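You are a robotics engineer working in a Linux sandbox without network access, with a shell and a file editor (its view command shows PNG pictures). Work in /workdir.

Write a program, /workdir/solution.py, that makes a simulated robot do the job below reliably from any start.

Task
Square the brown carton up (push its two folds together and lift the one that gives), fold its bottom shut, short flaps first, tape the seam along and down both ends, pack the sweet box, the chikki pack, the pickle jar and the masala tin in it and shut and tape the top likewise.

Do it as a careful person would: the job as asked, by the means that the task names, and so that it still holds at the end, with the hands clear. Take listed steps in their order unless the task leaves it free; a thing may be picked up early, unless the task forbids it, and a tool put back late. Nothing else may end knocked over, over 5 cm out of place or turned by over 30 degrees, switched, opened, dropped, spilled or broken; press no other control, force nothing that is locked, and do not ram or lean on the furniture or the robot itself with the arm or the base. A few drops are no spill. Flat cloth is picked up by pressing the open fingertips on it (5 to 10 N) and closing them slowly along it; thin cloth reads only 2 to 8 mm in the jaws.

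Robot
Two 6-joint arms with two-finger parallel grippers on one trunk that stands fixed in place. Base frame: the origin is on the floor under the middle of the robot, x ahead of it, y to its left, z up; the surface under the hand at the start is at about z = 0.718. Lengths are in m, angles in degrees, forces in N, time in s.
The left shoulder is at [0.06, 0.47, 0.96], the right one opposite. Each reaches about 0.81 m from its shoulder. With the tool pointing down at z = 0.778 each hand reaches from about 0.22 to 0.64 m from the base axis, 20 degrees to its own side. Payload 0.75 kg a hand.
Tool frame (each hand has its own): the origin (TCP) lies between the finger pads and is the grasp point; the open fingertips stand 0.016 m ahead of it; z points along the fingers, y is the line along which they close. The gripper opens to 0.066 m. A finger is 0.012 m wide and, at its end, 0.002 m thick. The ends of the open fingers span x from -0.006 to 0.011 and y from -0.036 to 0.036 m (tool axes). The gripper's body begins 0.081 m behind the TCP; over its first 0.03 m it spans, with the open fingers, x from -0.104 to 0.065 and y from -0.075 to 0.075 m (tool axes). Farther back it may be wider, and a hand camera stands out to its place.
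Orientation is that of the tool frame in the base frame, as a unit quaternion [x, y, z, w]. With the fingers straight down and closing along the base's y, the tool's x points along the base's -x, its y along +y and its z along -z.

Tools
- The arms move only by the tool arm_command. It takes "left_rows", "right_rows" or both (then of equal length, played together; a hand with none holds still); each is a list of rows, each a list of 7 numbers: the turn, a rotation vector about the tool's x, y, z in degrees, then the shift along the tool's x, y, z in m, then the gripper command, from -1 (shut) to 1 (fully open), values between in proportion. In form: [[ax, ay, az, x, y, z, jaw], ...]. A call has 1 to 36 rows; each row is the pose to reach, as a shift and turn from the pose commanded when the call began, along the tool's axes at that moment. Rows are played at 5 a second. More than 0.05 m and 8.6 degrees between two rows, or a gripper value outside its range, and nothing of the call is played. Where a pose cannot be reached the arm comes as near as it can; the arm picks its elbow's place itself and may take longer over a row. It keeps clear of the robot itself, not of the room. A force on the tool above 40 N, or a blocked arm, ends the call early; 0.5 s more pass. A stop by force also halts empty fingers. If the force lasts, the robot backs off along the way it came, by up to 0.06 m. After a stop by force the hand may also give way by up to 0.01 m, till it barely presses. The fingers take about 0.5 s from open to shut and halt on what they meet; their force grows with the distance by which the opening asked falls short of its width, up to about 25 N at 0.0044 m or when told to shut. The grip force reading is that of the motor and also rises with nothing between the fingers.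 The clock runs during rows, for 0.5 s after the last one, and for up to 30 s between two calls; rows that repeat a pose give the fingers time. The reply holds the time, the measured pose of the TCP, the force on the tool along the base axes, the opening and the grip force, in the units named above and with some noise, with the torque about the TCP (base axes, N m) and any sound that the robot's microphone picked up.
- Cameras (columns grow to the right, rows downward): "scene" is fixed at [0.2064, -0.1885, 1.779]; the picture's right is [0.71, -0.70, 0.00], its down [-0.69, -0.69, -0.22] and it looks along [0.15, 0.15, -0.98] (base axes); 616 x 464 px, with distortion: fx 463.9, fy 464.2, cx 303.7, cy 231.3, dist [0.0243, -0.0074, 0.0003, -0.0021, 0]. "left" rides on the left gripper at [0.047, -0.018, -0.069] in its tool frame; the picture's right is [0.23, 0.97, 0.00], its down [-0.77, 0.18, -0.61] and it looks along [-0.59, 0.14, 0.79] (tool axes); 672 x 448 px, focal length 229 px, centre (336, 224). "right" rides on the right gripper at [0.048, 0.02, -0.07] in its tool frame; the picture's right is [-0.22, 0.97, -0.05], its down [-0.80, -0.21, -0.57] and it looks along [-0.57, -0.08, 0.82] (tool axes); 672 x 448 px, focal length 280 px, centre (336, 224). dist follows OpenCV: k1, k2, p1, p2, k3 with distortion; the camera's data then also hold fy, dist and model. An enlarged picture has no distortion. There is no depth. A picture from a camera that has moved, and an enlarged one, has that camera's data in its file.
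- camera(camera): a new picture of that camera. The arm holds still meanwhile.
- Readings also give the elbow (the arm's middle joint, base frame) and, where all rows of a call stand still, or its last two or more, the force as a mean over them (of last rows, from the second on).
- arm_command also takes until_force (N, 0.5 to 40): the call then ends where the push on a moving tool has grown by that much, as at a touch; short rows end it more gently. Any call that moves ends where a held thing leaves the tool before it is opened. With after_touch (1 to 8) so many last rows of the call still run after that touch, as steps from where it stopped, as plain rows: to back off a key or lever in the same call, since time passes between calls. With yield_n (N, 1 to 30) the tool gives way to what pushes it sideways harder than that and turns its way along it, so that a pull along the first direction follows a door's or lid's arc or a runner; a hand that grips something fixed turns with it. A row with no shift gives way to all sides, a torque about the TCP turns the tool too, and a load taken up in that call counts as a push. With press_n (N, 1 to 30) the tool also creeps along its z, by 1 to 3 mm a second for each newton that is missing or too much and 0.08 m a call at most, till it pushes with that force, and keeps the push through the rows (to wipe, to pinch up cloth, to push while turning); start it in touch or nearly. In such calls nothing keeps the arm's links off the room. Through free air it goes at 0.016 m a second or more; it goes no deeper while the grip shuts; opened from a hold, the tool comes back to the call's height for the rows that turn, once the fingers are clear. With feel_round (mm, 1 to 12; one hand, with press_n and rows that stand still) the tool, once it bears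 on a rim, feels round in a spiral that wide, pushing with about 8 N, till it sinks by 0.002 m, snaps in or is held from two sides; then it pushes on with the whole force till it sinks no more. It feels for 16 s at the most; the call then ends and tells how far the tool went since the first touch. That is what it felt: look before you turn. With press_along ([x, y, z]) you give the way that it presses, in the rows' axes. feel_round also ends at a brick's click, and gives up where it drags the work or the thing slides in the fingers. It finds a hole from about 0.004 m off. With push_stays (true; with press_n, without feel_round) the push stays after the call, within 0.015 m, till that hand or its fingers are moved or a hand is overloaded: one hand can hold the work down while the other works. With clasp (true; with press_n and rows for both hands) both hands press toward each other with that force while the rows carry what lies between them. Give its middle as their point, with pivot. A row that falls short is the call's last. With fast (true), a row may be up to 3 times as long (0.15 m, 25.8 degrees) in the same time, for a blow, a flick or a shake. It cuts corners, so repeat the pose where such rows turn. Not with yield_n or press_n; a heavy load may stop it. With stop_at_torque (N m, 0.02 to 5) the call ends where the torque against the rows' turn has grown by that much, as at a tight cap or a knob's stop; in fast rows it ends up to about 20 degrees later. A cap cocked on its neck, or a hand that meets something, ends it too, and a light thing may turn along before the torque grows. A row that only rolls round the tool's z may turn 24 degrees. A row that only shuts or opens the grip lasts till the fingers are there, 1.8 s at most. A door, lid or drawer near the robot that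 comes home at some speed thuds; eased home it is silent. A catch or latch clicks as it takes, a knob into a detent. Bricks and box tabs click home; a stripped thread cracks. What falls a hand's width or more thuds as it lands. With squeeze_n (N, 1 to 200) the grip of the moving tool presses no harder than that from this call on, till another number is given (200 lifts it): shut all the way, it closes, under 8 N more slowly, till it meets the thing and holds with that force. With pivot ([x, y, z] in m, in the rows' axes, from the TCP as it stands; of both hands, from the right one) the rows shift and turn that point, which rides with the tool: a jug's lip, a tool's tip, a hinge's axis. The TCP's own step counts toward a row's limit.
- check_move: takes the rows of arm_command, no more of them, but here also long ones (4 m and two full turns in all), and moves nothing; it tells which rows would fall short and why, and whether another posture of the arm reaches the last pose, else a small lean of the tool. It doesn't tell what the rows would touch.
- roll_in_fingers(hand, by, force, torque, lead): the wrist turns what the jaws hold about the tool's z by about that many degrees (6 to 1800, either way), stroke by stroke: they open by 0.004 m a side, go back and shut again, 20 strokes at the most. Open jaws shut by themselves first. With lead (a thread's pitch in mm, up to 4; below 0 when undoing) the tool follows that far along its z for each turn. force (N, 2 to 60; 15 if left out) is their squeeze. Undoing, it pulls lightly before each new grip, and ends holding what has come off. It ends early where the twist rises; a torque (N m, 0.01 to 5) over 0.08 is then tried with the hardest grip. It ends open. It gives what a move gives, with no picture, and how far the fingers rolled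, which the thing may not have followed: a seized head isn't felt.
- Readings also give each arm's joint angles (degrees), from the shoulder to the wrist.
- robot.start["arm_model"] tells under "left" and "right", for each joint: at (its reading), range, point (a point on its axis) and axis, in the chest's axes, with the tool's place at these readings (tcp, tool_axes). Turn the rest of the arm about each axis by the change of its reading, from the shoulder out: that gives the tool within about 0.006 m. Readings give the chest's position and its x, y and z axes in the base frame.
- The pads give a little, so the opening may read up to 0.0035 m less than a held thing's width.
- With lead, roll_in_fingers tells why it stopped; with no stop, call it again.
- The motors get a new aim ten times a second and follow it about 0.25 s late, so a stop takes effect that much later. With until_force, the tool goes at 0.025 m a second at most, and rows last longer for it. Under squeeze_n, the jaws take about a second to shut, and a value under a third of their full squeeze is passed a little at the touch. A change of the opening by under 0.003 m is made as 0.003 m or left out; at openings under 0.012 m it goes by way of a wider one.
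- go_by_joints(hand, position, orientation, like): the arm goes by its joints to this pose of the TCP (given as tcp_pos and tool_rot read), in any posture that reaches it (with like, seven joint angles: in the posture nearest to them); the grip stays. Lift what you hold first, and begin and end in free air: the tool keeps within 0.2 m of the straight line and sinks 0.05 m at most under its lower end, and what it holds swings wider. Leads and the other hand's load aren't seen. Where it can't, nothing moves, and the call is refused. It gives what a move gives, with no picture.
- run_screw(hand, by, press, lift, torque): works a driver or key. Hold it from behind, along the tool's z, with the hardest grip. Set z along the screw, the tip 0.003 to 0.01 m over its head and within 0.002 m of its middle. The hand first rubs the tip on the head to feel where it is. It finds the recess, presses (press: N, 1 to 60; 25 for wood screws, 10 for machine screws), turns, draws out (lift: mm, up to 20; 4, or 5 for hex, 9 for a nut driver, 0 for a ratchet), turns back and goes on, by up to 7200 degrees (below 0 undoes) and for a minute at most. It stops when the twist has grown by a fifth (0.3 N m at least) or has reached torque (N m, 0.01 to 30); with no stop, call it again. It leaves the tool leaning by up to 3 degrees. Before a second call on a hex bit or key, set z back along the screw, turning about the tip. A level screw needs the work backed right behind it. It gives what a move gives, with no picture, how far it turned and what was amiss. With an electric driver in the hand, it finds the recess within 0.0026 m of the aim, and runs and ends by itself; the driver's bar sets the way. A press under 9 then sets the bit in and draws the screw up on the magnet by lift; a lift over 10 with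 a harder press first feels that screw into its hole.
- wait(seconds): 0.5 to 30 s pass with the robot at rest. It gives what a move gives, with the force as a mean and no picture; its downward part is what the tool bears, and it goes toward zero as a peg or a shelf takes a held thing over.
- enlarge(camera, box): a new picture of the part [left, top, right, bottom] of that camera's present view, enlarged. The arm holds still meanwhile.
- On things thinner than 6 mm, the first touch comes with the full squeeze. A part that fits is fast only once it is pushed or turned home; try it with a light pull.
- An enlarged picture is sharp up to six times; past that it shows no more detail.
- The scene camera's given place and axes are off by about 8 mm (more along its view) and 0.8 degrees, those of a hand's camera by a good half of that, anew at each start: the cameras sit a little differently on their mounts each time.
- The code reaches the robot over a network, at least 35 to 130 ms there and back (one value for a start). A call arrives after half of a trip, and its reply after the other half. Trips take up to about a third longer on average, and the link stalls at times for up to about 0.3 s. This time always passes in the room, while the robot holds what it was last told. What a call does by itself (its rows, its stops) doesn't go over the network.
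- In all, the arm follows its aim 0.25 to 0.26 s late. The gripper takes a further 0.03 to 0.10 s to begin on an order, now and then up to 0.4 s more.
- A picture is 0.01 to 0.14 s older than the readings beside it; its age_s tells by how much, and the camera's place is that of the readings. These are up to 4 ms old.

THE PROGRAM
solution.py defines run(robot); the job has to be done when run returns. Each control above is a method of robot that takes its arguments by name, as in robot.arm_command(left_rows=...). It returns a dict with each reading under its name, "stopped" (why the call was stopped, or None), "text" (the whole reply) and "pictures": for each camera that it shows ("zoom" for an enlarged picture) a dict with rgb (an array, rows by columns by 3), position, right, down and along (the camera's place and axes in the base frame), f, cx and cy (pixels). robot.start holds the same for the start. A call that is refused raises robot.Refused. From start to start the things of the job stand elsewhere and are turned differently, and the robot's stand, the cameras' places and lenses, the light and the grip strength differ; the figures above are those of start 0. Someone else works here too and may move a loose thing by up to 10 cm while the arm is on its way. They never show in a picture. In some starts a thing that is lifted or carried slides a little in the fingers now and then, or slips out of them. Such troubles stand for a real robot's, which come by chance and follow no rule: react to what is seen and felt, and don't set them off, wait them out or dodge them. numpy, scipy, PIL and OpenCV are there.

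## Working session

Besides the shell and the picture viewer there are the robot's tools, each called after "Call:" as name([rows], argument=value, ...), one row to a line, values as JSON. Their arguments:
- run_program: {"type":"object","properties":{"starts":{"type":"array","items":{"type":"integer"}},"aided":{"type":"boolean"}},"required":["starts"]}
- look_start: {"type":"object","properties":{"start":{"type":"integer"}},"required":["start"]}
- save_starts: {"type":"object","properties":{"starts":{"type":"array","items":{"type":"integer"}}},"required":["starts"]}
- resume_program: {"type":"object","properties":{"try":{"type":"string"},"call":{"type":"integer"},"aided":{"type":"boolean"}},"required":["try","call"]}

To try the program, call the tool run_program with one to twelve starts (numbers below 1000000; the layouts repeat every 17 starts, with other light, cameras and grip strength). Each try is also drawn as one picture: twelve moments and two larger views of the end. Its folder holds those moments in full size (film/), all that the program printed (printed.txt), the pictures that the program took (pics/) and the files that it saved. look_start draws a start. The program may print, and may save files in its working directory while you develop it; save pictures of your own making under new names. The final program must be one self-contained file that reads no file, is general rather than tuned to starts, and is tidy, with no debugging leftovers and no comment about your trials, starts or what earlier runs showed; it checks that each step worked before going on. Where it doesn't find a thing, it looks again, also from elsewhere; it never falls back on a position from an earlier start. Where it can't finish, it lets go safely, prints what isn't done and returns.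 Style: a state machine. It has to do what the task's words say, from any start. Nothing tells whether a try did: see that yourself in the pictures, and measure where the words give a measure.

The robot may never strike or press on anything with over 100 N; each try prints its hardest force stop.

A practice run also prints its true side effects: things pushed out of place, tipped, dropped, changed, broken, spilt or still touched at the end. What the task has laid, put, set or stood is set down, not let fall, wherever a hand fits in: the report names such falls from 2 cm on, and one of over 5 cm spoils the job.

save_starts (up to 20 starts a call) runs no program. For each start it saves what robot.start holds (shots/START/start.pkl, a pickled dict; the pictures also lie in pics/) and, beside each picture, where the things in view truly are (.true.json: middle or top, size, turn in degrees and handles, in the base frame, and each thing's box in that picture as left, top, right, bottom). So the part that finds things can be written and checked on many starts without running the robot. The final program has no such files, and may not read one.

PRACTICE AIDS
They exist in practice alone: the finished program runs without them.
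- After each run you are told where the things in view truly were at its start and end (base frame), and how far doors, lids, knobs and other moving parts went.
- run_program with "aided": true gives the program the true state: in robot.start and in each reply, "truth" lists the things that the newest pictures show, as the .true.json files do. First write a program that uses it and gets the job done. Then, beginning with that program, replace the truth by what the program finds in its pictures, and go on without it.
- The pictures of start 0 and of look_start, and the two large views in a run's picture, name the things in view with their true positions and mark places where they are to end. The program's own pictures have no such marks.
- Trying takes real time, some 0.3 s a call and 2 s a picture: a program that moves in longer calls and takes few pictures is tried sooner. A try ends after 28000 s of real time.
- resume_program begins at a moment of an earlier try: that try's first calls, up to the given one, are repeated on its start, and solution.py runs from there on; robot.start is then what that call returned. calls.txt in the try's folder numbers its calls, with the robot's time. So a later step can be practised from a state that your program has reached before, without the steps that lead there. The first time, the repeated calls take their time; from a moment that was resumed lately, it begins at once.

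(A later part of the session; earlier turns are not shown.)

```bash
cd /workdir && cat src/vis.py; cat ld.py pv.py
```

```text
# ---------------------------------------------------------------- shapes

LONG, WIDE, BOARD, FLAP = 0.22, 0.15, 0.0037, 0.0755
LONG_RIM, SHORT_RIM = 0.0557, 0.0518
ON_FLAPS, ON_BOTTOM = 2 * LONG_RIM + FLAP, 2 * LONG_RIM + 0.0025


def block(xs, ys, zs):
    return np.array([(x, y, z) for x in xs for y in ys for z in zs], float)


def drum(radius, zs, centre=(0.0, 0.0), n=28):
    a = np.arange(n) * 2 * math.pi / n
    ring = np.c_[np.cos(a), np.sin(a)] * radius + centre
    return np.vstack([np.c_[ring, np.full(n, z)] for z in zs])


def rounded(xs, ys, zs, radius):
    core = block(*[(lo + radius, hi - radius) for lo, hi in (xs, ys, zs)])
    return np.vstack([core + np.sign(core - core.mean(0)) * unit(d) * radius for d in block((0, 1), (0, 1), (0, 1))[1:]])


def corners(box):
    return apply(box[0], block((-1, 1), (-1, 1), (-1, 1)) * box[1])


def carton_parts(opening=90.0, top=(0, 0, 0, 0), bottom=(0, 0, 0, 0)):
    """The four walls, four top flaps and four bottom flaps, as corner sets.

    The frame is that of the squared carton: origin in its middle, x along the seam, z to the top.
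    The order is +y, +x, -y, -x; the +y wall stays put as the opening angle changes."""
    rise = vec(cosd(opening), -sind(opening), 0) * WIDE
    a, b = vec(-LONG / 2, WIDE / 2, 0), vec(LONG / 2, WIDE / 2, 0)
    folds = [a, b, b + rise, a + rise, a]
    walls, tops, bottoms = [], [], []
    for i in range(4):
        along = unit(folds[i + 1] - folds[i])
        T = pose((folds[i] + folds[i + 1]) / 2, np.column_stack([along, (-along[1], along[0], 0), EZ]))
        half, rim = ((LONG / 2, LONG_RIM), (WIDE / 2, SHORT_RIM))[i % 2]
        walls.append(apply(T, block((-half - 0.0005, half + 0.0005), (0, BOARD), (-rim, rim))))
        leaf = block((0.003 - half, half - 0.003), (-BOARD / 2, BOARD / 2), (0, FLAP))
        for out, angle, up in ((tops, top[i], 1), (bottoms, bottom[i], -1)):
            out.append(apply(T, (leaf @ rot(EX, angle).T + (0, BOARD / 2, rim)) * (1, 1, up)))
    return walls + tops + bottoms


def lying(x, y, yaw, table):
    """The carton's frame when its +y wall lies on the table with its middle at x, y."""
    return pose((x, y, table + BOARD + WIDE / 2), rot(EZ, yaw) @ rot(EX, -90))


def box_of(part):
    """The pose and half sizes of a block, from its corners."""
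    edges = part[[4, 2, 1]] - part[0]
    size = np.linalg.norm(edges, axis=1)
    return pose(part.mean(0), edges.T / size), size / 2


class Carton:
    """Where the carton is and how it is folded; rim is the height of its rim, or 0 while it lies on its side."""

    def __init__(self, place, opening, rim=0.0, upper=(0, 0, 0, 0), lower=(0, 0, 0, 0)):
        self.state, self.rim = np.r_[place, opening, upper, lower].astype(float), rim
        self.longs_bent = self.shorts_bent = False

    place = property(lambda self: self.state[:3])
    opening = property(lambda self: self.state[3])
    longs = property(lambda self: self.state[4:8:2])
    shorts = property(lambda self: self.state[5:8:2])

    def frame(self, table):
        """Standing: the middle of the rim, x along the seam. Lying: under the lower long wall, x to the fold that gives."""
        x, y, yaw = self.place
        return upright(x, y, table + self.rim, yaw)

    def parts(self, table, state=None):
        x, y, yaw, opening, *flaps = self.state if state is None else state
        parts = np.array(carton_parts(opening, flaps[:4], flaps[4:]))
        if not self.rim:
            return apply(lying(x, y, yaw, table), parts)
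        return apply(upright(x, y, table + self.rim - LONG_RIM, yaw), parts - parts[:4].mean((0, 1)))

    def near(self, place, distance, angle):
        return np.linalg.norm(self.place[:2] - place[:2]) < distance and abs(wrap(self.place[2] - place[2])) < angle


# ---------------------------------------------------------------- pictures

class View:
    """A picture with its camera."""

    def __init__(self, picture):
        self.rgb = np.asarray(picture['rgb']).astype(np.float32)
        self.focal = vec(picture['f'], picture.get('fy', picture['f']))
        self.centre = vec(picture['cx'], picture['cy']) - 0.5
        self.dist = picture.get('dist')
        u, _, vt = np.linalg.svd(np.column_stack([picture[k] for k in ('right', 'down', 'along')]))
        self.given = pose(picture['position'], u @ vt)
        self.pose = self.given
        self.white = np.zeros(2)
        self.hidden = np.zeros(self.rgb.shape[:2], np.uint8)
        logs = np.log(cv2.GaussianBlur(self.rgb, (0, 0), 0.8) + 4.0)
        self.tint = logs[..., :2] - logs[..., 1:]

    def project(self, pts, camera=None):
        c = apply(inv(self.pose if camera is None else camera), pts)
        xy = c[..., :2] / np.maximum(c[..., 2:], 0.004)
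        if self.dist is not None:
            k1, k2, p1, p2, k3 = self.dist
            x, y = xy[..., 0], xy[..., 1]
            r = np.minimum(x * x + y * y, 2.0)
            g = 1 + r * (k1 + r * (k2 + r * k3))
            xy = np.stack([x * g + 2 * p1 * x * y + p2 * (r + 2 * x * x),
                           y * g + p1 * (r + 2 * y * y) + 2 * p2 * x * y], -1)
        return xy * self.focal + self.centre

    def rays(self, px):
        xy = (np.asarray(px, float).reshape(-1, 2) - self.centre) / self.focal
        if self.dist is not None:
            xy = cv2.undistortPoints(xy[:, None], np.eye(3), np.asarray(self.dist, float))[:, 0]
        return np.c_[xy, np.ones(len(xy))] @ self.pose[:3, :3].T

    def hide(self, part, margin=4):
        """Mark what a convex part covers."""
        pts = (part[:, None, None] + (part[:, None] - part[:, None, None]) * np.linspace(0, 0.5, 12)[:, None]).reshape(-1, 3)
        pts = pts[apply(inv(self.pose), pts)[:, 2] > 0.005]
        if len(pts) > 2:
            hull = cv2.convexHull(np.clip(self.project(pts), -2e4, 2e4).astype(np.int32))
            cv2.fillPoly(self.hidden, [hull], 1)
            cv2.polylines(self.hidden, [hull], True, 1, 2 * margin)

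    def hide_balls(self, balls):
        for ball, px, own in zip(balls, self.project(balls[:, :3]), apply(inv(self.pose), balls[:, :3])):
            if own[2] > ball[3] and np.abs(px).max() < 3000:
                cv2.circle(self.hidden, px.astype(int), int(self.focal[0] * ball[3] * np.linalg.norm(own) / own[2] ** 2) + 2, 1, -1)

    def on_level(self, px, z):
        d, o = self.rays(px), self.pose[:3, 3]
        return o + d * ((z - o[2]) / d[:, 2:])


def sample(image, px, outside=0.0):
    px = np.clip(px, -3e4, 3e4).astype(np.float32)
    return cv2.remap(image, px[..., 0], px[..., 1], cv2.INTER_LINEAR, borderMode=cv2.BORDER_CONSTANT, borderValue=outside)


def on_edges(parts, ends, t):
    points = np.vstack(parts)
    return points[ends[:, 0]] * (1 - t) + points[ends[:, 1]] * t


def outline(view, parts, camera, spacing=5.0):
    """Points on the outline of convex parts: the two corners they lie between, how far along, pixel and normal."""
    h, w = view.hidden.shape
    back = inv(camera)
    hulls, found, first = [], [], 0
    for k, part in enumerate(parts):
        depth = apply(back, part)[:, 2]
        px = view.project(part, camera)
        ring = cv2.convexHull(px.astype(np.float32), returnPoints=False)[:, 0]
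        side = px[np.roll(ring, -1)] - px[ring]
        length = np.linalg.norm(side, axis=1) + 1e-9
        normal = np.c_[side[:, 1], -side[:, 0]] / length[:, None]
        hulls.append((normal, (normal * px[ring]).sum(1)))
        for i, j, n, size in zip(ring, np.roll(ring, -1), normal, length):
            count = min(int(size / spacing + 0.6), 150)
            if count and min(depth[i], depth[j]) > 0.004:
                s = (np.arange(count) + 0.5) / count
                t = s * depth[i] / (s * depth[i] + (1 - s) * depth[j])
                found.append(np.c_[np.full((count, 3), (k, first + i, first + j)), t, np.tile(n, (count, 1))])
        first += len(part)
    if not found:
        return np.zeros((0, 2), int), np.zeros((0, 1)), np.zeros((0, 2)), np.zeros((0, 2))
    found = np.vstack(found)
    ends, t, normal = found[:, 1:3].astype(int), found[:, 3:4], found[:, 4:]
    px = view.project(on_edges(parts, ends, t), camera)
    keep = (px > 3).all(1) & (px < (w - 4, h - 4)).all(1)
    for k, (n, c) in enumerate(hulls):
        for out in (0.3, 4.0):
            keep &= (found[:, 0] == k) | (((px + out * normal) @ n.T - c).max(1) > 0)
    return ends[keep], t[keep], px[keep], normal[keep]


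def find_edges(view, member, px, normal, reach):
    """Along each normal, the place where the thing's colour ends, and whether there is one."""
    band = 4
    steps = np.arange(-reach - band - 1, reach + band + 2)
    line = px[:, None] + steps[None, :, None] * normal[:, None]
    total = np.cumsum(sample(member, line), 1)
    at = np.arange(band + 1, len(steps) - band - 1)
    drop = (total[:, at - 1] - total[:, at - 1 - band] - total[:, at + band] + total[:, at]) / band
    blocked = ndimage.maximum_filter1d(sample(view.hidden, line, 1), 2 * band + 1, axis=1)[:, at] > 0
    drop[blocked] = 0
    best = np.argmax(drop * (1 - 0.3 * (steps[at] / reach) ** 2), 1)
    rows = np.arange(len(px))
    fine = steps[at][best][:, None] + np.arange(-3.5, 3.6, 0.5)
    colour = sample(view.rgb, px[:, None] + fine[..., None] * normal[:, None])
    change = np.linalg.norm(colour[:, 2:] - colour[:, :-2], axis=2)
    change = np.maximum(change - 0.6 * change.max(1, keepdims=True), 0) + 1e-6
    offset = (fine[:, 1:-1] * change).sum(1) / change.sum(1)
    return px + offset[:, None] * normal, drop[rows, best] > 0.35, ~blocked[:, reach]


def fit_outline(model, start, spread, sights, reaches=(24, 12, 6, 4), guess=None):
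    """Fit a shape's parameters to its outline in some pictures; returns them and the share of the outline that fits.

    sights pairs views with colour maps, and model(p) gives the convex parts and the camera's pose for each."""
    start, spread = np.asarray(start, float), np.asarray(spread, float)
    x = np.zeros(len(start)) if guess is None else (guess - start) / spread
    for reach in reaches:
        edges, seen = [], 0
        for (view, member), (parts, camera) in zip(sights, model(start + x * spread)):
            ends, t, px, normal = outline(view, parts, camera)
            if len(px):
                px, good, open_to_view = find_edges(view, member, px, normal, reach)
                seen += (good | open_to_view).sum()
                ends, t, px, normal = ends[good], t[good], px[good], normal[good]
            edges.append((view, ends, t, px, normal))
        if sum(len(e[1]) for e in edges) < 8:
            return start, 0.0

        def misses(x):
            return np.concatenate([((view.project(on_edges(parts, ends, t), camera) - px) * normal).sum(1)
                                   for (view, ends, t, px, normal), (parts, camera) in zip(edges, model(start + x * spread))])

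        x, miss = solve(misses, x, max(0.8, reach / 5))
    return start + x * spread, float((np.abs(miss) < 2.0).sum() / seen)


def solve(misses, x, scale, rounds=3):
    """Robust least squares of misses(x) / scale, with a unit prior on x."""
    for _ in range(rounds):
        r = misses(x)
        J = np.column_stack([(misses(x + 1e-3 * e) - r) / 1e-3 for e in np.eye(len(x))])
        step = np.zeros(len(x))
        for soft in (4, 2, 1, 1):
            weight = 0.25 / (scale ** 2 + ((r + J @ step) / soft) ** 2)
            step = np.linalg.solve(J.T @ (J * weight[:, None]) + np.eye(len(x)), -J.T @ (weight * r) - x)
        x = x + step
    return x, misses(x)


def ramp(x, lo, hi):
    return np.clip((x - lo) / (hi - lo), 0, 1).astype(np.float32)


def tints(view):
    """How much redder than green, and greener than blue, each pixel is than the table."""
    return np.moveaxis(view.tint - view.white.astype(np.float32), 2, 0)


def filled(view, member):
    """A colour map with the print inside each patch filled in."""
    inside = np.zeros_like(member)
    span = int(0.02 * view.focal[0] / max(view.pose[2, 3] - 0.75, 0.1)) * 2 + 1
    patches = cv2.morphologyEx(cv2.medianBlur((member > 0.5) & (1 - view.hidden), 3), cv2.MORPH_CLOSE, np.ones((span, span)))
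    for contour in cv2.findContours(patches, cv2.RETR_EXTERNAL, cv2.CHAIN_APPROX_SIMPLE)[0]:
        cv2.fillPoly(inside, [cv2.convexHull(contour)], 1)
    return np.maximum(member, cv2.erode(inside, np.ones((3, 3))))


def card_map(view):
    a, b = tints(view)
    return ramp(a + b, 0.2, 0.45) * ramp(b, 0.05, 0.15) * ramp(a, 0.04, 0.12) * ramp(-a, -0.7, -0.55)


def tape_map(view):
    a, b = tints(view)
    return ramp(a, 0.27, 0.34) * ramp(b, 0.3, 0.45) * ramp(-a, -0.7, -0.55)


def roll_map(view):
    """The glossy roll is browner than what lies behind it, and where it glints, still darker."""
    a, b = tints(view)
    return np.clip(1.5 * (a + b), 0, 1.2) - np.log(cv2.GaussianBlur(view.rgb[..., 2], (0, 0), 0.8) + 10)


def red_map(view):
    a, b = tints(view)
    return ramp(a - b, 0.2, 0.45) * ramp(a, 0.3, 0.55) * ramp(b + 0.2 * a, -0.04, 0.02)


def pink_map(view):
    a, b = tints(view)
    return filled(view, ramp(a, 0.25, 0.5) * ramp(-b - 0.2 * a, -0.03, 0.03))


def blue_map(view):
    a, b = tints(view)
    return filled(view, ramp(-a - b, 0.3, 0.6) * ramp(-b, 0.1, 0.2))


def yellow_map(view):
    a, b = tints(view)
    return ramp(b - 2.5 * a, 0.05, 0.3) * ramp(b, 0.45, 0.7) * ramp(a, -0.1, 0.0)


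def print_map(view):
    """Where the picture is busy with print."""
    light = np.log(view.rgb.mean(2) + 4)
    strokes = cv2.morphologyEx(light, cv2.MORPH_GRADIENT, np.ones((3, 3))) > 0.25
    return cv2.morphologyEx(strokes.astype(np.float32), cv2.MORPH_CLOSE, cv2.getStructuringElement(cv2.MORPH_ELLIPSE, (25, 25)))
"""exec this: offline access to a run's marks and perception records with the CURRENT sources"""
exec(open('/workdir/dv.py').read())
for _p in ('kin','vis','arms','eyes','job','drv'): exec(compile(open(f'/workdir/src/{_p}.py').read(),f'/workdir/src/{_p}.py','exec'))
CALL0=0; cv2.setNumThreads(1)
class _R:
    class Refused(Exception): pass
def mark(run,n):
    M=pickle.load(open(rundir(run)+'/marks.pkl','rb')); return thaw(M[str(n) if n!=-1 else list(M)[-1]][1],_R)
def view(run,i,_c={}):
    if run not in _c: _c[run]=pickle.load(open(rundir(run)+'/seen.pkl','rb'))[1],[p for p in pics(run) if not os.path.basename(p).startswith('000')]
    d=_c[run][0][i]; v=View(loadpic(_c[run][1][i-1])); sh=v.hidden.shape
    v.__dict__.update(d); v.hidden=np.frombuffer(zlib.decompress(d['hidden']),np.uint8).reshape(sh).copy(); v.index=i
    return v
def seen(run,name):
    """(call, state, (args, result, table, gauge, truth, fresh, tools))"""
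    class U(pickle.Unpickler):
        def persistent_load(self,k): return k if isinstance(k,int) else globals().get(k)
    return [(c,st,U(io.BytesIO(zlib.decompress(base64.b64decode(b)))).load()) for n,c,st,b in pickle.load(open(rundir(run)+'/seen.pkl','rb'))[0] if n==name]
def bright(im): return np.clip(255*(im/255.)**0.6,0,255).astype(np.uint8)
"""pv.py RUN:START call call ... [c=cols] [w=width]: montage of the pictures taken at or before these calls"""
exec(open('/workdir/dv.py').read())
opt=dict(a.split('=') for a in sys.argv[1:] if '=' in a); ims=[]; w=int(opt.get('w',560))
for a in [a for a in sys.argv[1:] if '=' not in a]:
    if ':' in a: P=pics(tuple(map(int,a.split(':')))); continue
    p=[p for p in P if not os.path.basename(p).startswith('000')][int(a)-1]; im=loadpic(p)['rgb']
    im=np.clip(im*(230/np.percentile(im,99.5)),0,255).astype(np.uint8)
    im=cv2.resize(im,(w,w*im.shape[0]//im.shape[1]),interpolation=cv2.INTER_AREA); cv2.putText(im,os.path.basename(p),(4,14),0,0.5,(255,255,0)); ims.append(im)
save(ims,cols=int(opt.get('c',min(len(ims),3))))
```

```bash
cd /workdir && cat src/arms.py; cat src/drv.py
```

```text
# ---------------------------------------------------------------- the arms

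class Trouble(Exception):
    """A step did not go as planned."""


TIP = vec(0.004, 0.0, 0.016)
TIP_FRONT, TIP_BACK = vec(0.0093, 0.0, 0.016), vec(-0.001, 0.0, 0.016)  # the corners toward and away from the camera
OPEN = 0.066
TABLE = 0.72
STIFFNESS = vec(220, 160, 400, 55, 120, 23)
PLATFORM = (pose((-0.1, 0, 0.81)), vec(0.28, 0.61, 0.025))


def twist(p):
    return pose(p[:3], cv2.Rodrigues(np.radians(p[3:6]))[0])


def hand_balls(width):
    """Balls (x, y, z, radius) that fill the gripper, in the tool's axes."""
    balls = [(0.054, 0, -0.082, 0.017), (0.03, 0, -0.09, 0.012), (-0.03, 0, -0.1, 0.016), (-0.055, 0, -0.125, 0.018),
             (-0.075, 0, -0.122, 0.026), (-0.097, 0, -0.113, 0.026), (0, 0, -0.125, 0.034), (0, 0, -0.16, 0.034)]
    balls += [(0, y, -0.092, 0.024) for y in (-0.058, -0.03, 0, 0.03, 0.058)]
    finger = [(0.004, 0.001, 0.012, 0.004), (0.004, 0.004, 0.001, 0.008), (0.003, 0.008, -0.013, 0.011),
              (0.01, 0.012, -0.03, 0.011), (-0.007, 0.012, -0.03, 0.011), (0.016, 0.016, -0.053, 0.015), (-0.015, 0.016, -0.055, 0.015)]
    return np.array(balls + [(x, s * (y + width / 2), z, r) for x, y, z, r in finger for s in (1, -1)])


def box_gap(balls, box):
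    """The least distance from balls to a box, given as its pose and half sizes."""
    d = np.abs((balls[:, :3] - box[0][:3, 3]) @ box[0][:3, :3]) - box[1]
    return (np.linalg.norm(np.maximum(d, 0), axis=1) + np.minimum(d.max(1), 0) - balls[:, 3]).min()


def ball_gap(a, b):
    return (np.linalg.norm(a[:, None, :3] - b[:, :3], axis=2) - a[:, None, 3] - b[:, 3]).min()


class Arm:
    """One arm: its readings, how it truly stands, and how it answers a command."""

    def __init__(self, hand):
        self.hand = hand
        self.calibrate(np.zeros(18))
        self.bracket = self.mount = np.eye(4)
        self.jaw = 1.0
        self.way = np.zeros(6)
        self.trim = np.zeros(6)
        self.weight = (0.0, np.zeros(3))
        self.push = (np.zeros(3), TIP)
        self.held = np.zeros((0, 4))
        self.sure = False

    def calibrate(self, p):
        at = pose(shoulder(self.hand))
        self.base, self.zero, self.flange = at @ twist(p[:6]) @ inv(at), p[6:12], twist(p[12:18])

    def read(self, reply):
        h = self.hand
        self.q = np.delete(np.asarray(reply[h + '_joint angles'], float), 2)
        self.reading = pose(reply[h + '_tcp_pos'], Rotation.from_quat(reply[h + '_tool_rot']).as_matrix())
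        self.width = reply[h + '_grip_width']

    def tool_at(self, q):
        return self.base @ forward(self.hand, q + self.zero)[0] @ self.flange

    def truly(self, q, reading):
        return self.base @ forward(self.hand, q + self.zero)[0] @ inv(forward(self.hand, q)[0]) @ reading @ self.flange

    @property
    def tool(self):
        """Where the tool truly is."""
        return self.truly(self.q, self.reading)

    @property
    def aim(self):
        """Where the tool is meant to be."""
        return self.tool_at(self.goal)

    def solutions(self, T):
        found = postures(self.hand, inv(self.base) @ T @ inv(self.flange))
        return [q - self.zero for q in found if slack(q - self.zero) > 1.5 and q[2] > 20]

    def follow(self, poses, q):
        """The joint path through poses from q on, or None where the arm can't keep to it."""
        path = []
        for T in poses:
            found = self.solutions(T)
            if not found:
                return None
            near = min(found, key=lambda s: np.abs(s - q).sum())
            if np.abs(near - q).max() > 45:
                return None
            path.append(q := near)
        return path

    def balls(self, q, width=None):
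        T, elbow, wrist = forward(self.hand, q + self.zero)
        own = np.vstack([hand_balls(self.width if width is None else width), self.held])
        links = [(*(elbow + (wrist - elbow) * t), r) for t, r in ((0, 0.055), (0.2, 0.04), (0.4, 0.03), (0.6, 0.035), (0.8, 0.042), (1, 0.042))]
        balls = np.vstack([np.c_[apply(T, own[:, :3]), own[:, 3]], links])
        balls[:, :3] = apply(self.base, balls[:, :3])
        return balls

    def least_rows(self, path):
        """For each step of a path. A stretched elbow with a load has to move slowly, or its friction reads as a blow."""
        elbow = np.array([self.goal, *path])[:, 2]
        return np.maximum(bool(self.weight[0]) * np.abs(np.diff(elbow)) / np.interp(elbow[:-1], (44, 52, 62, 75), (1.2, 2.5, 6, 12)), 1)

    def order(self, q):
        """The pose to command so that the soft, rubbing joints come to q, bearing the load and the push."""
        self.way = np.clip(self.way + (q - self.goal) / 0.15, -1, 1)
        self.trim *= math.exp(-np.abs(q - self.goal).max() / 25)
        self.goal = q
        T, elbow, wrist = forward(self.hand, q)
        top, side = shoulder(self.hand), SIDE[self.hand]
        out = rot(EZ, -side * q[0]) @ EX
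        fore = unit(wrist - elbow)
        pitch = np.cross(EZ, out)
        lever = out @ (elbow - top + 0.65 * (wrist - elbow) + 0.06 * T[:3, 2])
        sag = vec(0, 3.7 * lever, 1.0 * out @ (wrist - elbow), 0, 0.2 * out @ T[:3, 2], 0)
        rub = vec(0.14, 0.29 + 2.1 * abs(lever), 0.33, 0.15, 0.25, 0.1)
        joints = zip((-side * EZ, pitch, pitch, -side * fore, rot(fore, -side * q[3]) @ pitch, -side * T[:3, 2]),
                     (top, top, elbow, wrist, wrist, wrist))
        efforts = [(self.weight[0] * EZ, apply(T, self.weight[1])), (self.push[0], apply(T, self.push[1]))]
        torque = np.array([sum(axis @ np.cross(at - point, force) for force, at in efforts) for axis, point in joints])
        return forward(self.hand, q - sag + rub * self.way + self.trim + np.degrees(torque / STIFFNESS))[0]


class Body:
    """Both arms, moved in true base coordinates."""

    def __init__(self, robot):
        self.robot = robot
        self.arms = {h: Arm(h) for h in HANDS}
        self.table = TABLE
        self.things = {}
        self.sounds = ''
        self.take(robot.start)
        for arm in self.arms.values():
            self.guess_command(arm)

    def __getitem__(self, hand):
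        return self.arms[hand]

    def take(self, reply):
        self.reply = reply
        self.sounds += f"{reply.get('heard') or ''} "
        for arm in self.arms.values():
            arm.read(reply)

    @staticmethod
    def guess_command(arm):
        arm.goal, arm.way, arm.trim, arm.sure = arm.q, np.zeros(6), np.zeros(6), False
        arm.push = (np.zeros(3), TIP)
        arm.command = arm.order(arm.q)

    def rest(self, seconds=0.5):
        self.take(self.robot.wait(seconds=seconds))

    def play(self, paths, **options):
        """Send joint paths of equal length, one row for each posture unless the step is too long."""
        least = np.max([self[h].least_rows(path) for h, path in paths.items()], 0)
        orders = {h: [self[h].command] + [self[h].order(q) for q in path] for h, path in paths.items()}
        rows = {h: [] for h in paths}
        for i, n in enumerate(least):
            n = math.ceil(max(max(n, d / 0.048, a / 8.3) for d, a in (gap(o[i], o[i + 1]) for o in orders.values())))
            for h, o in orders.items():
                rows[h] += [blend(o[i], o[i + 1], (k + 1) / n) for k in range(n)]
        count = len(next(iter(rows.values())))
        size = math.ceil(count / math.ceil(count / 36))
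        for first in range(0, count, size):
            args = {}
            for h in rows:
                steps = [inv(self[h].command) @ T for T in rows[h][first:first + size]]
                args[h + '_rows'] = [np.r_[rotvec(D[:3, :3]), D[:3, 3], self[h].jaw].tolist() for D in steps]
            self.take(self.robot.arm_command(**args, **options))
            for h in rows:
                self[h].command = rows[h][first:first + size][-1]
            stopped = self.reply['stopped']
            if stopped or 'out of reach' in self.reply['text']:
                for h in rows:
                    self.guess_command(self[h])
                    if stopped:
                        self[h].command = self[h].reading
                raise Trouble(f'a move was stopped: {stopped}' if stopped else 'a move fell short')

    def by_joints(self, hand, q):
        """A short hop that also tells the arm its posture."""
        arm = self[hand]
        T = arm.order(q)
        try:
            self.take(self.robot.go_by_joints(hand=hand, position=T[:3, 3].tolist(), like=np.insert(q, 2, 0).tolist(),
                                              orientation=Rotation.from_matrix(T[:3, :3]).as_quat().tolist()))
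            arm.command, arm.sure = T, True
        except self.robot.Refused:
            self.play({hand: [q]})

    def move(self, left=None, right=None, speed=0.08, spin=30.0, settle=0.0, **options):
        """Straight moves through the given poses, both hands in step."""
        ways = {h: [p] if isinstance(p, np.ndarray) else list(p) for h, p in zip(HANDS, (left, right)) if p is not None}
        legs = max(map(len, ways.values()))
        ways = {h: [self[h].aim] + w + w[-1:] * (legs - len(w)) for h, w in ways.items()}
        poses = {h: [] for h in ways}
        for i in range(legs):
            n = max(1, *(math.ceil(5 * max(d / speed, a / spin) - 0.2) for d, a in (gap(w[i], w[i + 1]) for w in ways.values())))
            for h, w in ways.items():
                poses[h] += [blend(w[i], w[i + 1], (k + 1) / n) for k in range(n)]
        paths = {h: self[h].follow(p, self[h].goal) for h, p in poses.items()}
        for h, path in paths.items():
            if path is None:
                raise Trouble(f'the {h} hand cannot reach along its path')
        self.play(paths, **options)
        if settle:
            self.settle(*ways, within=settle)

    def settle(self, *hands, within=0.0015):
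        """In free air, trim the command until the hands are where they are meant to be."""
        for _ in range(3):
            off = [h for h in hands if gap(self[h].tool, self[h].aim)[0] > within]
            if not off:
                break
            for h in off:
                arm = self[h]
                path = arm.follow([arm.tool], arm.q)
                miss = arm.goal - (path[0] if path and abs(arm.q[4]) > 10 else arm.q)
                arm.way = np.where(np.abs(miss) > 0.12, np.sign(miss), arm.way)
                arm.trim = np.clip(arm.trim + 0.8 * miss * (np.abs(miss) > 0.12), -2, 2)
            self.play({h: [self[h].goal] * 2 for h in off})

    def grip(self, opening, *hands, squeeze=200):
        """Set the jaws while the hands stand still."""
        jaw = min(2 * opening / OPEN - 1, 1.0)
        hands = [h for h in hands if self[h].jaw != jaw]
        for h in hands:
            self[h].jaw = jaw
        if hands:
            self.play({h: [self[h].goal] * (4 if opening else 7) for h in hands}, squeeze_n=squeeze)

    def bear(self, hand, force=(0, 0, 0), at=TIP):
        """From the next move on, lean on what the tool's point `at` touches with about this force."""
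        self[hand].push = (np.asarray(force, float), at)

    def room(self, hand, q, width=None, skip=(), also=()):
        """The least distance between the arm in posture q and everything else."""
        balls = self[hand].balls(q, width)
        other = self[HANDS[hand == 'left']]
        gaps = [box_gap(balls, box) for name, boxes in self.things.items() if name not in skip for box in boxes]
        gaps += [box_gap(balls, PLATFORM) - 0.005, *(box_gap(balls, box) for box in also)]
        if 'table' not in skip:
            gaps.append((balls[:, 2] - balls[:, 3]).min() - self.table)
        if 'arm' not in skip:
            gaps.append(ball_gap(balls, other.balls(other.goal)) - 0.01)
        return min(gaps)

    def route(self, hand, goal, margin=0.03):
        """Postures between which the arm can swing freely, from where it is to the goal."""
        start = self[hand].goal
        ends = [(q, min(self.room(hand, q), margin) - 0.003) for q in (start, goal)]

        def free(a, b):
            n = math.ceil(np.abs((b - a) * (1, 1, 1, 0.4, 0.5, 0.4)).max() / 2.5)
            for k in sorted(range(1, n + 1), key=lambda k: -(k & -k)):
                q = a + (b - a) * k / n
                if self.room(hand, q) < min(margin, *(room + 0.0008 * np.abs(q - end).max() for end, room in ends)):
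                    return False
            return True

        if free(start, goal):
            return [start, goal]
        rng = np.random.default_rng(0)
        reached = ([[start]], [[goal]])
        for attempt in range(900):
            side = attempt % 2
            way = reached[side][rng.integers(len(reached[side])) if attempt > 60 else 0]
            toward = (goal, start)[side] - way[-1]
            q = way[-1] + toward * rng.uniform(0, 0.7) + rng.normal(0, 1, 6) * vec(10, 8, 10, 15, 15, 15) * min(0.3 + attempt / 80, 2.5)
            q[1] -= rng.uniform(0, 25)
            q = np.clip(q, np.maximum(JOINT_LO + 5, vec(-60, -45, 25, -175, -175, -175)), np.minimum(JOINT_HI - 5, vec(95, 65, 150, 175, 175, 175)))
            if not free(way[-1], q):
                continue
            reached[side].append(way + [q])
            for rest in sorted(reached[1 - side], key=lambda w: np.abs(w[-1] - q).sum())[:3]:
                if free(q, rest[-1]):
                    whole = (way + [q] + rest[::-1])[::1 - 2 * side]
                    short = [0]
                    while short[-1] < len(whole) - 1:
                        i = short[-1]
                        short.append(next(j for j in range(len(whole) - 1, i, -1) if j == i + 1 or free(whole[i], whole[j])))
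                    return [whole[i] for i in short]
        raise Trouble(f'no free way for the {hand} arm')

    def posture_for(self, hand, poses):
        """The joint path through these poses that suits the arm best, or None."""
        arm = self[hand]
        fine = [poses[0]]
        for A, B in zip(poses, poses[1:]):
            d, a = gap(A, B)
            n = max(1, math.ceil(max(d / 0.02, a / 8)))
            fine += [blend(A, B, (k + 1) / n) for k in range(n)]
        paths = [p for p in (arm.follow(fine, q) for q in arm.solutions(poses[0])) if p]
        return min(paths, key=lambda p: np.abs(p[0] - arm.goal).sum() + 2 * abs(p[0][3]) - 60 * min(12, *map(slack, p)), default=None)

    def can(self, hand, poses, skip=(), margin=0.002, also=(), elbow=30):
        """Whether the open hand can go through these poses with ease, touching only the table and what is skipped."""
        path = self.posture_for(hand, poses)
        return bool(path) and all(slack(q) > 4 and q[2] > elbow for q in path) and all(
            self.room(hand, q, OPEN, (*skip, 'table', 'arm'), also) > margin for q in path[::-1])

    def travel(self, hand, target, then=()):
        """Go round everything to a pose, in a posture from which the poses in `then` can follow; or to a posture."""
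        arm = self[hand]
        if target.ndim == 2:
            path = self.posture_for(hand, [target, *then])
            if path is None:
                raise Trouble(f'the {hand} hand cannot reach its work')
            target = path[0]
        if np.abs(target - arm.goal).max() < 0.01:
            return
        if not arm.sure and self.room(hand, arm.goal) > 0.02:
            self.by_joints(hand, arm.goal)
        stops = self.route(hand, target)
        pace = 0.6 if len(arm.held) else 1.0
        path = []
        for a, b in zip(stops, stops[1:]):
            probes = [forward(hand, a + (b - a) * k / 6)[0] for k in range(7)]
            worst = max(max(d / 0.044, t / 7.8) for d, t in map(gap, probes, probes[1:]))
            n = max(1, math.ceil(max(6 * worst, np.abs(b - a).max() / 10) / pace))
            path += [a + (b - a) * k / n for k in [0.4, *range(1, n), n - 0.3, n]]
        # rows can't take the wrist through its straight posture
        for k, (bent, part) in enumerate(itertools.groupby(path + path[-1:], lambda q: abs(q[4]) > 7)):
            part = list(part)
            if bent and k or not bent and part[-1] is path[-1]:
                self.by_joints(hand, part[0 if bent else -1])
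            if bent:
                self.play({hand: part})
        if np.abs(arm.q - arm.goal).max() > 12 or gap(arm.tool, arm.aim)[0] > 0.025:
            self.guess_command(arm)
            raise Trouble(f'the {hand} arm did not arrive')

import pickle, traceback, time, io, sys, zlib, base64
np.set_printoptions(precision=3, suppress=True, linewidth=250)
_LOG, _CALLS, _MARKS, _SEEN, _VIEWS = [], [], {}, [], {}
_T = [0.0]
TRUE_NAMES = {'tape gun': 'tape gun', 'sweet box': 'sweet', 'chikki pack': 'chikki', 'pickle jar': 'pickle', 'masala tin': 'masala'}
PARTS = ['brown carton', 'brown carton right wall', 'brown carton back wall', 'brown carton left wall'] + [f'brown carton {s} {e} flap' for e in ('top', 'bottom') for s in ('front', 'right', 'back', 'left')]


def log(*a, level=' '):
    _LOG.append(f'{level}[{len(_CALLS)+CALL0}] ' + ' '.join(str(x) for x in a))


def brief(*a):
    log(*a, level='*')


def mm(x):
    return '(' + ' '.join(f'{v*1000:.0f}' for v in x) + ')'


class Spy:
    def __init__(self, robot):
        self._r, self.start, self.Refused = robot, robot.start, robot.Refused
        self.truth = {t['name']: t for t in robot.start.get('truth', [])}
        self.fresh, self.count, self.gauge, self.recent = set(), 0, np.eye(4), set()

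    def __getattr__(self, name):
        f = getattr(self._r, name)

        def g(**kw):
            try:
                r = f(**kw)
            except self.Refused as e:
                _CALLS.append((name, kw, {'refused': str(e)}))
                brief('REFUSED', name, e)
                raise
            _CALLS.append((name, kw, {k: v for k, v in r.items() if k not in ('pictures', 'text')}))
            _T[0] = r.get('time_s', _T[0])
            self.count += bool(r.get('pictures'))
            for line in r['text'].split('\n'):
                if 'out of reach' in line or line.startswith('stopped'):
                    log('TEXT', line, level=' ' if line.startswith('stopped') else '*')
            if r.get('heard'):
                log('HEARD', r['heard'], level=' ' if set(str(r['heard']).replace(',', '').split()) == {'rip'} else '*')
            if r.get('truth'):
                self.fresh = {t['name'] for t in r['truth']} | (self.fresh if name in ('camera', 'enlarge') else set())
                self.truth.update({t['name']: t for t in r['truth']}); self.recent |= self.fresh
            return r
        return g

    def angles(self):
        return ' '.join(''.join(w[0] for w in n.split()[2:]).upper() + f"={t['now']:.0f}" + ('' if n in self.fresh else '?')
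                        for n, t in sorted(self.truth.items()) if abs(t.get('now', 0)) > 2.5 and 'back wall' not in n and 'right wall' not in n)

    def true(self, name):
        return next((t for n, t in self.truth.items() if TRUE_NAMES[name] in n and 'foot_top_z' in t), None)

    def frame(self, name):
        t = self.true(name)
        if t is None:
            return None
        F = self.gauge @ upright(*t['centre'], t['yaw'])
        return F @ pose((0.0365, 0.0087, -0.029)) if name == GUN else F

    def carton(self):
        if not all(n in self.truth for n in PARTS[:4]):
            return ''
        t = self.truth[PARTS[0]]
        return f"C{'' if set(PARTS[:4]) <= self.fresh else '?'}{mm(apply(self.gauge, np.mean([self.truth[n]['centre'] for n in PARTS[:4]], 0)))} y{t['yaw']:.0f} t{t['tilt']:.0f} " + self.angles()


def rebuild_view(d, jpg):
    v = View.__new__(View); v.__dict__.update(d)
    v.rgb = cv2.imdecode(jpg, 1).astype(np.float32)
    logs = np.log(cv2.GaussianBlur(v.rgb, (0, 0), 0.8) + 4.0)
    v.tint = logs[..., :2] - logs[..., 1:]
    return v


def freeze(obj, spy, light=False):
    class P(pickle.Pickler):
        def persistent_id(self, o):
            if o is spy:
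                return 'robot'
            if light and isinstance(o, View):
                return o.index
            if (isinstance(o, type) or callable(o)) and globals().get(getattr(o, '__name__', '')) is o:
                return o.__name__

        def reducer_override(self, o):
            if isinstance(o, View):
                return rebuild_view, ({k: v for k, v in o.__dict__.items() if k not in ('rgb', 'tint')},
                                      cv2.imencode('.jpg', o.rgb.astype(np.uint8), [cv2.IMWRITE_JPEG_QUALITY, 85])[1])
            return NotImplemented
    f = io.BytesIO(); P(f, 4).dump(obj)
    return base64.b64encode(zlib.compress(f.getvalue(), 1))


def thaw(data, spy):
    class U(pickle.Unpickler):
        def persistent_load(self, k):
            return spy if k == 'robot' else globals()[k]
    return U(io.BytesIO(zlib.decompress(base64.b64decode(data)))).load()


def wrap_method(cls, name):
    def deco(g):
        f = getattr(cls, name)
        setattr(cls, name, lambda self, *a, **k: g(f, self, *a, **k))
    return deco


def where():
    f, out = sys._getframe(1), []
    while f:
        if isinstance(f.f_locals.get('self'), (Job, Bench)) and f.f_code.co_name not in ('step', '<lambda>', '_'):
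            out.append(f.f_code.co_name)
        f = f.f_back
    return out[0] if out else '?'


def instrument(spy, J):
    @wrap_method(Eyes, 'prepare')
    def _(f, self, camera, picture):
        v = f(self, camera, picture); v.index = spy.count
        _VIEWS[v.index] = dict(camera=camera, pose=v.pose, white=v.white, hidden=zlib.compress(v.hidden.tobytes(), 1), arms=v.arms, call=len(_CALLS) + CALL0)
        log('pic', v.index, camera, where())
        return v

    def record(name, self, a, r):
        _SEEN.append((name, len(_CALLS) + CALL0, J.now, freeze((a, r, self.body.table, spy.gauge, spy.truth, spy.fresh, {h: (self.body[h].tool, self.body[h].mount) for h in HANDS}), spy, True)))

    shares = []
    fit = globals()['fit_outline']
    globals()['fit_outline'] = lambda *a, **k: (r := fit(*a, **k), shares.append(r[1]))[0]

    @wrap_method(Eyes, 'find_carton')
    def _(f, self, views, carton, free):
        before, t0 = copy.deepcopy(carton), time.time()
        try:
            return f(self, views, carton, free)
        finally:
            record('find_carton', self, (views, before, free), carton)
            err = ''
            if spy.fresh & set(PARTS):
                est = carton.parts(self.body.table).mean(1); tr = apply(spy.gauge, [spy.truth[n]['centre'] for n in PARTS if n in spy.fresh])
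                d = est[np.linalg.norm(est[:, None] - tr, axis=2).argmin(0)] - tr
                err = f'err{mm(np.median(d, 0))} max{np.linalg.norm(d, axis=1).max()*1000:.0f}'
            log(f'  see{free} p{views[0].index}', mm(carton.state[:2]), carton.state[2:max(free, 3)].round().astype(int), f's{shares[-1]:.2f}', err, '|', spy.angles(), level='*' if free > 3 else ' ')

    @wrap_method(Eyes, 'calibrate')
    def _(f, self, views, flat):
        try:
            r = f(self, views, flat)
        finally:
            brief('  cal share', round(shares[-1], 2))
        if len(spy.recent & set(PARTS)) > 2:
            p = optimize.least_squares(lambda p: np.concatenate([apply(lying(*p), FLAT[i].mean(0)) - spy.truth[n]['centre'] for i, n in enumerate(PARTS) if n in spy.recent]), [0.45, 0, -90, 0.71]).x
            spy.gauge = upright(r[0], r[1], self.body.table, r[2]) @ inv(upright(p[0], p[1], p[3], p[2]))
            brief('  gauge', mm(np.r_[r[:2] - p[:2], self.body.table - p[3]]), round(r[2] - p[2], 1))
        return r

    @wrap_method(Eyes, 'find_held')
    def _(f, self, hand, looks, grasp, hold):
        r = f(self, hand, looks, grasp, hold)
        record('find_held', self, (spy.count, hand, looks, grasp, hold), r)
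        name, err = J.bench.load, ''
        if spy.true(name):
            own = (-0.0365, -0.0087, 0.029) if name == GUN else (0, 0, 0)
            err = ' '.join(mm(apply(self.body[hand].tool @ inv(H), own) - apply(spy.gauge, spy.true(name)['centre'])) for H in (r,) if H is not None)
        D = None if r is None else inv(grasp) @ r
        brief(f'  held p{spy.count}', name, f's{max(shares[-2:]):.2f}', '' if r is None else f'{mm(D[:3, 3])} {rotvec(D[:3, :3]).round(1)}', 'err', err)
        return r

    @wrap_method(Bench, 'spot')
    def _(f, self, name, *views):
        before = self.frames.get(name)
        r = f(self, name, *views)
        record('spot', self, (name, views, before), self.frames.get(name) if r else None)
        T = spy.frame(name)
        if r and T is not None:
            e = self.frames[name][:3, 3] - T[:3, 3]; a = (heading(self.frames[name][:3, 0]) - heading(T[:3, 0]) + 90) % 180 - 90
            log(f'  spot p{views[0].index}', name, mm(e), round(a), level='*' if np.linalg.norm(e[:2]) > 0.005 else ' ')
        else:
            log(f'  spot p{views[0].index}', name, r and mm(self.frames[name][:3, 3]), level='*' if not r and where() == 'reach_for' else ' ')
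        return r

    tc = globals()['tape_contrast']
    globals()['tape_contrast'] = lambda v, K, pl: (r := tc(v, K, pl), brief(f'  tape p{v.index}', (r * 100).round().astype(int)))[0]

    @wrap_method(Eyes, 'find_good')
    def _(f, self, name, view, expected=None, floor=0.0):
        r = f(self, name, view, expected, floor)
        if floor:
            record('find_good', self, (name, view, expected, floor), r)
            T, t = spy.frame(name), spy.true(name)
            brief(f'  in p{view.index}', name, r and mm(apply(inv(J.frame), r[0][:3, 3])[:2]), 'true', t and (mm(apply(inv(J.frame), T[:3, 3])), round(t['tilt'])))
        return r

    @wrap_method(Bench, 'reach_for')
    def _(f, self, name, hand, hold, *a):
        brief('  reach', name, hand, mm(self.frames[name][:2, 3]), 'tilt', round(90 - math.degrees(math.asin(min(1, -hold[2, 2])))))
        return f(self, name, hand, hold, *a)

    @wrap_method(Body, 'play')
    def _(f, self, paths, **options):
        try:
            return f(self, paths, **options)
        finally:
            load = J.bench.load and spy.true(J.bench.load)
            log(where(), *(f"{h[0].upper()}{mm(apply(self[h].tool, TIP) - self.table * EZ)}e{mm((self[h].tool - self[h].aim)[:3, 3])}w{self[h].width*1000:.0f}"
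                           f"F{mm(np.array(self.reply[h + '_wrist_force']) / 1000)}" for h in paths), spy.carton(),
                f"load{mm(apply(spy.gauge, load['centre']) - self.table * EZ)} y{load['yaw']:.0f} t{load['tilt']:.0f}" if load else '')


def run(robot):
    spy = Spy(robot)
    try:
        if STATE is None:
            J = Job(spy); name = 'survey'; J.count = 0
        else:
            J, name, truth, spy.gauge = thaw(STATE, spy)
            spy.truth = {**truth, **spy.truth}
        instrument(spy, J)
        globals()['print'] = lambda *a: brief('!!', *(str(x).split(' (the readings')[0] for x in a), [f'{f.name}:{f.lineno}' for f in traceback.extract_tb(sys.exc_info()[2]) if f.name not in ('_', '<lambda>', 'step')])
        state, troubles = setup(J, spy) or getattr(J, name), J.visits['trouble']
        while state:
            J.now = state.__name__; spy.recent = set()
            if J.now == 'square':
                J.eyes.series = []
            if len(_CALLS):
                _MARKS[f'{J.count}'] = (len(_CALLS) + CALL0, freeze((J, J.now, spy.truth, spy.gauge), spy))
            brief(f'#{J.count}', J.now, f't={_T[0]:.0f}')
            if stop(J, J.now, J.visits['trouble'] - troubles):
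                break
            J.count += 1
            state = J.step(state)
        brief('undone', len([s for s in STEPS if s not in J.done]))
    except Exception:
        brief(traceback.format_exc())
    finally:
        globals().pop('print', None)
        open('log.txt', 'w').write('\n'.join(_LOG) + '\n')
        for n, o in dict(calls=_CALLS, marks=_MARKS, seen=(_SEEN, _VIEWS)).items():
            pickle.dump(o, open(n + '.pkl', 'wb'))
```

```bash
cd /workdir && export OMP_NUM_THREADS=1 OPENBLAS_NUM_THREADS=1 && python3 pv.py 70:107 111 135 204 70:105 111 133 70:102 107 w=520
```

```text
(no output)
```

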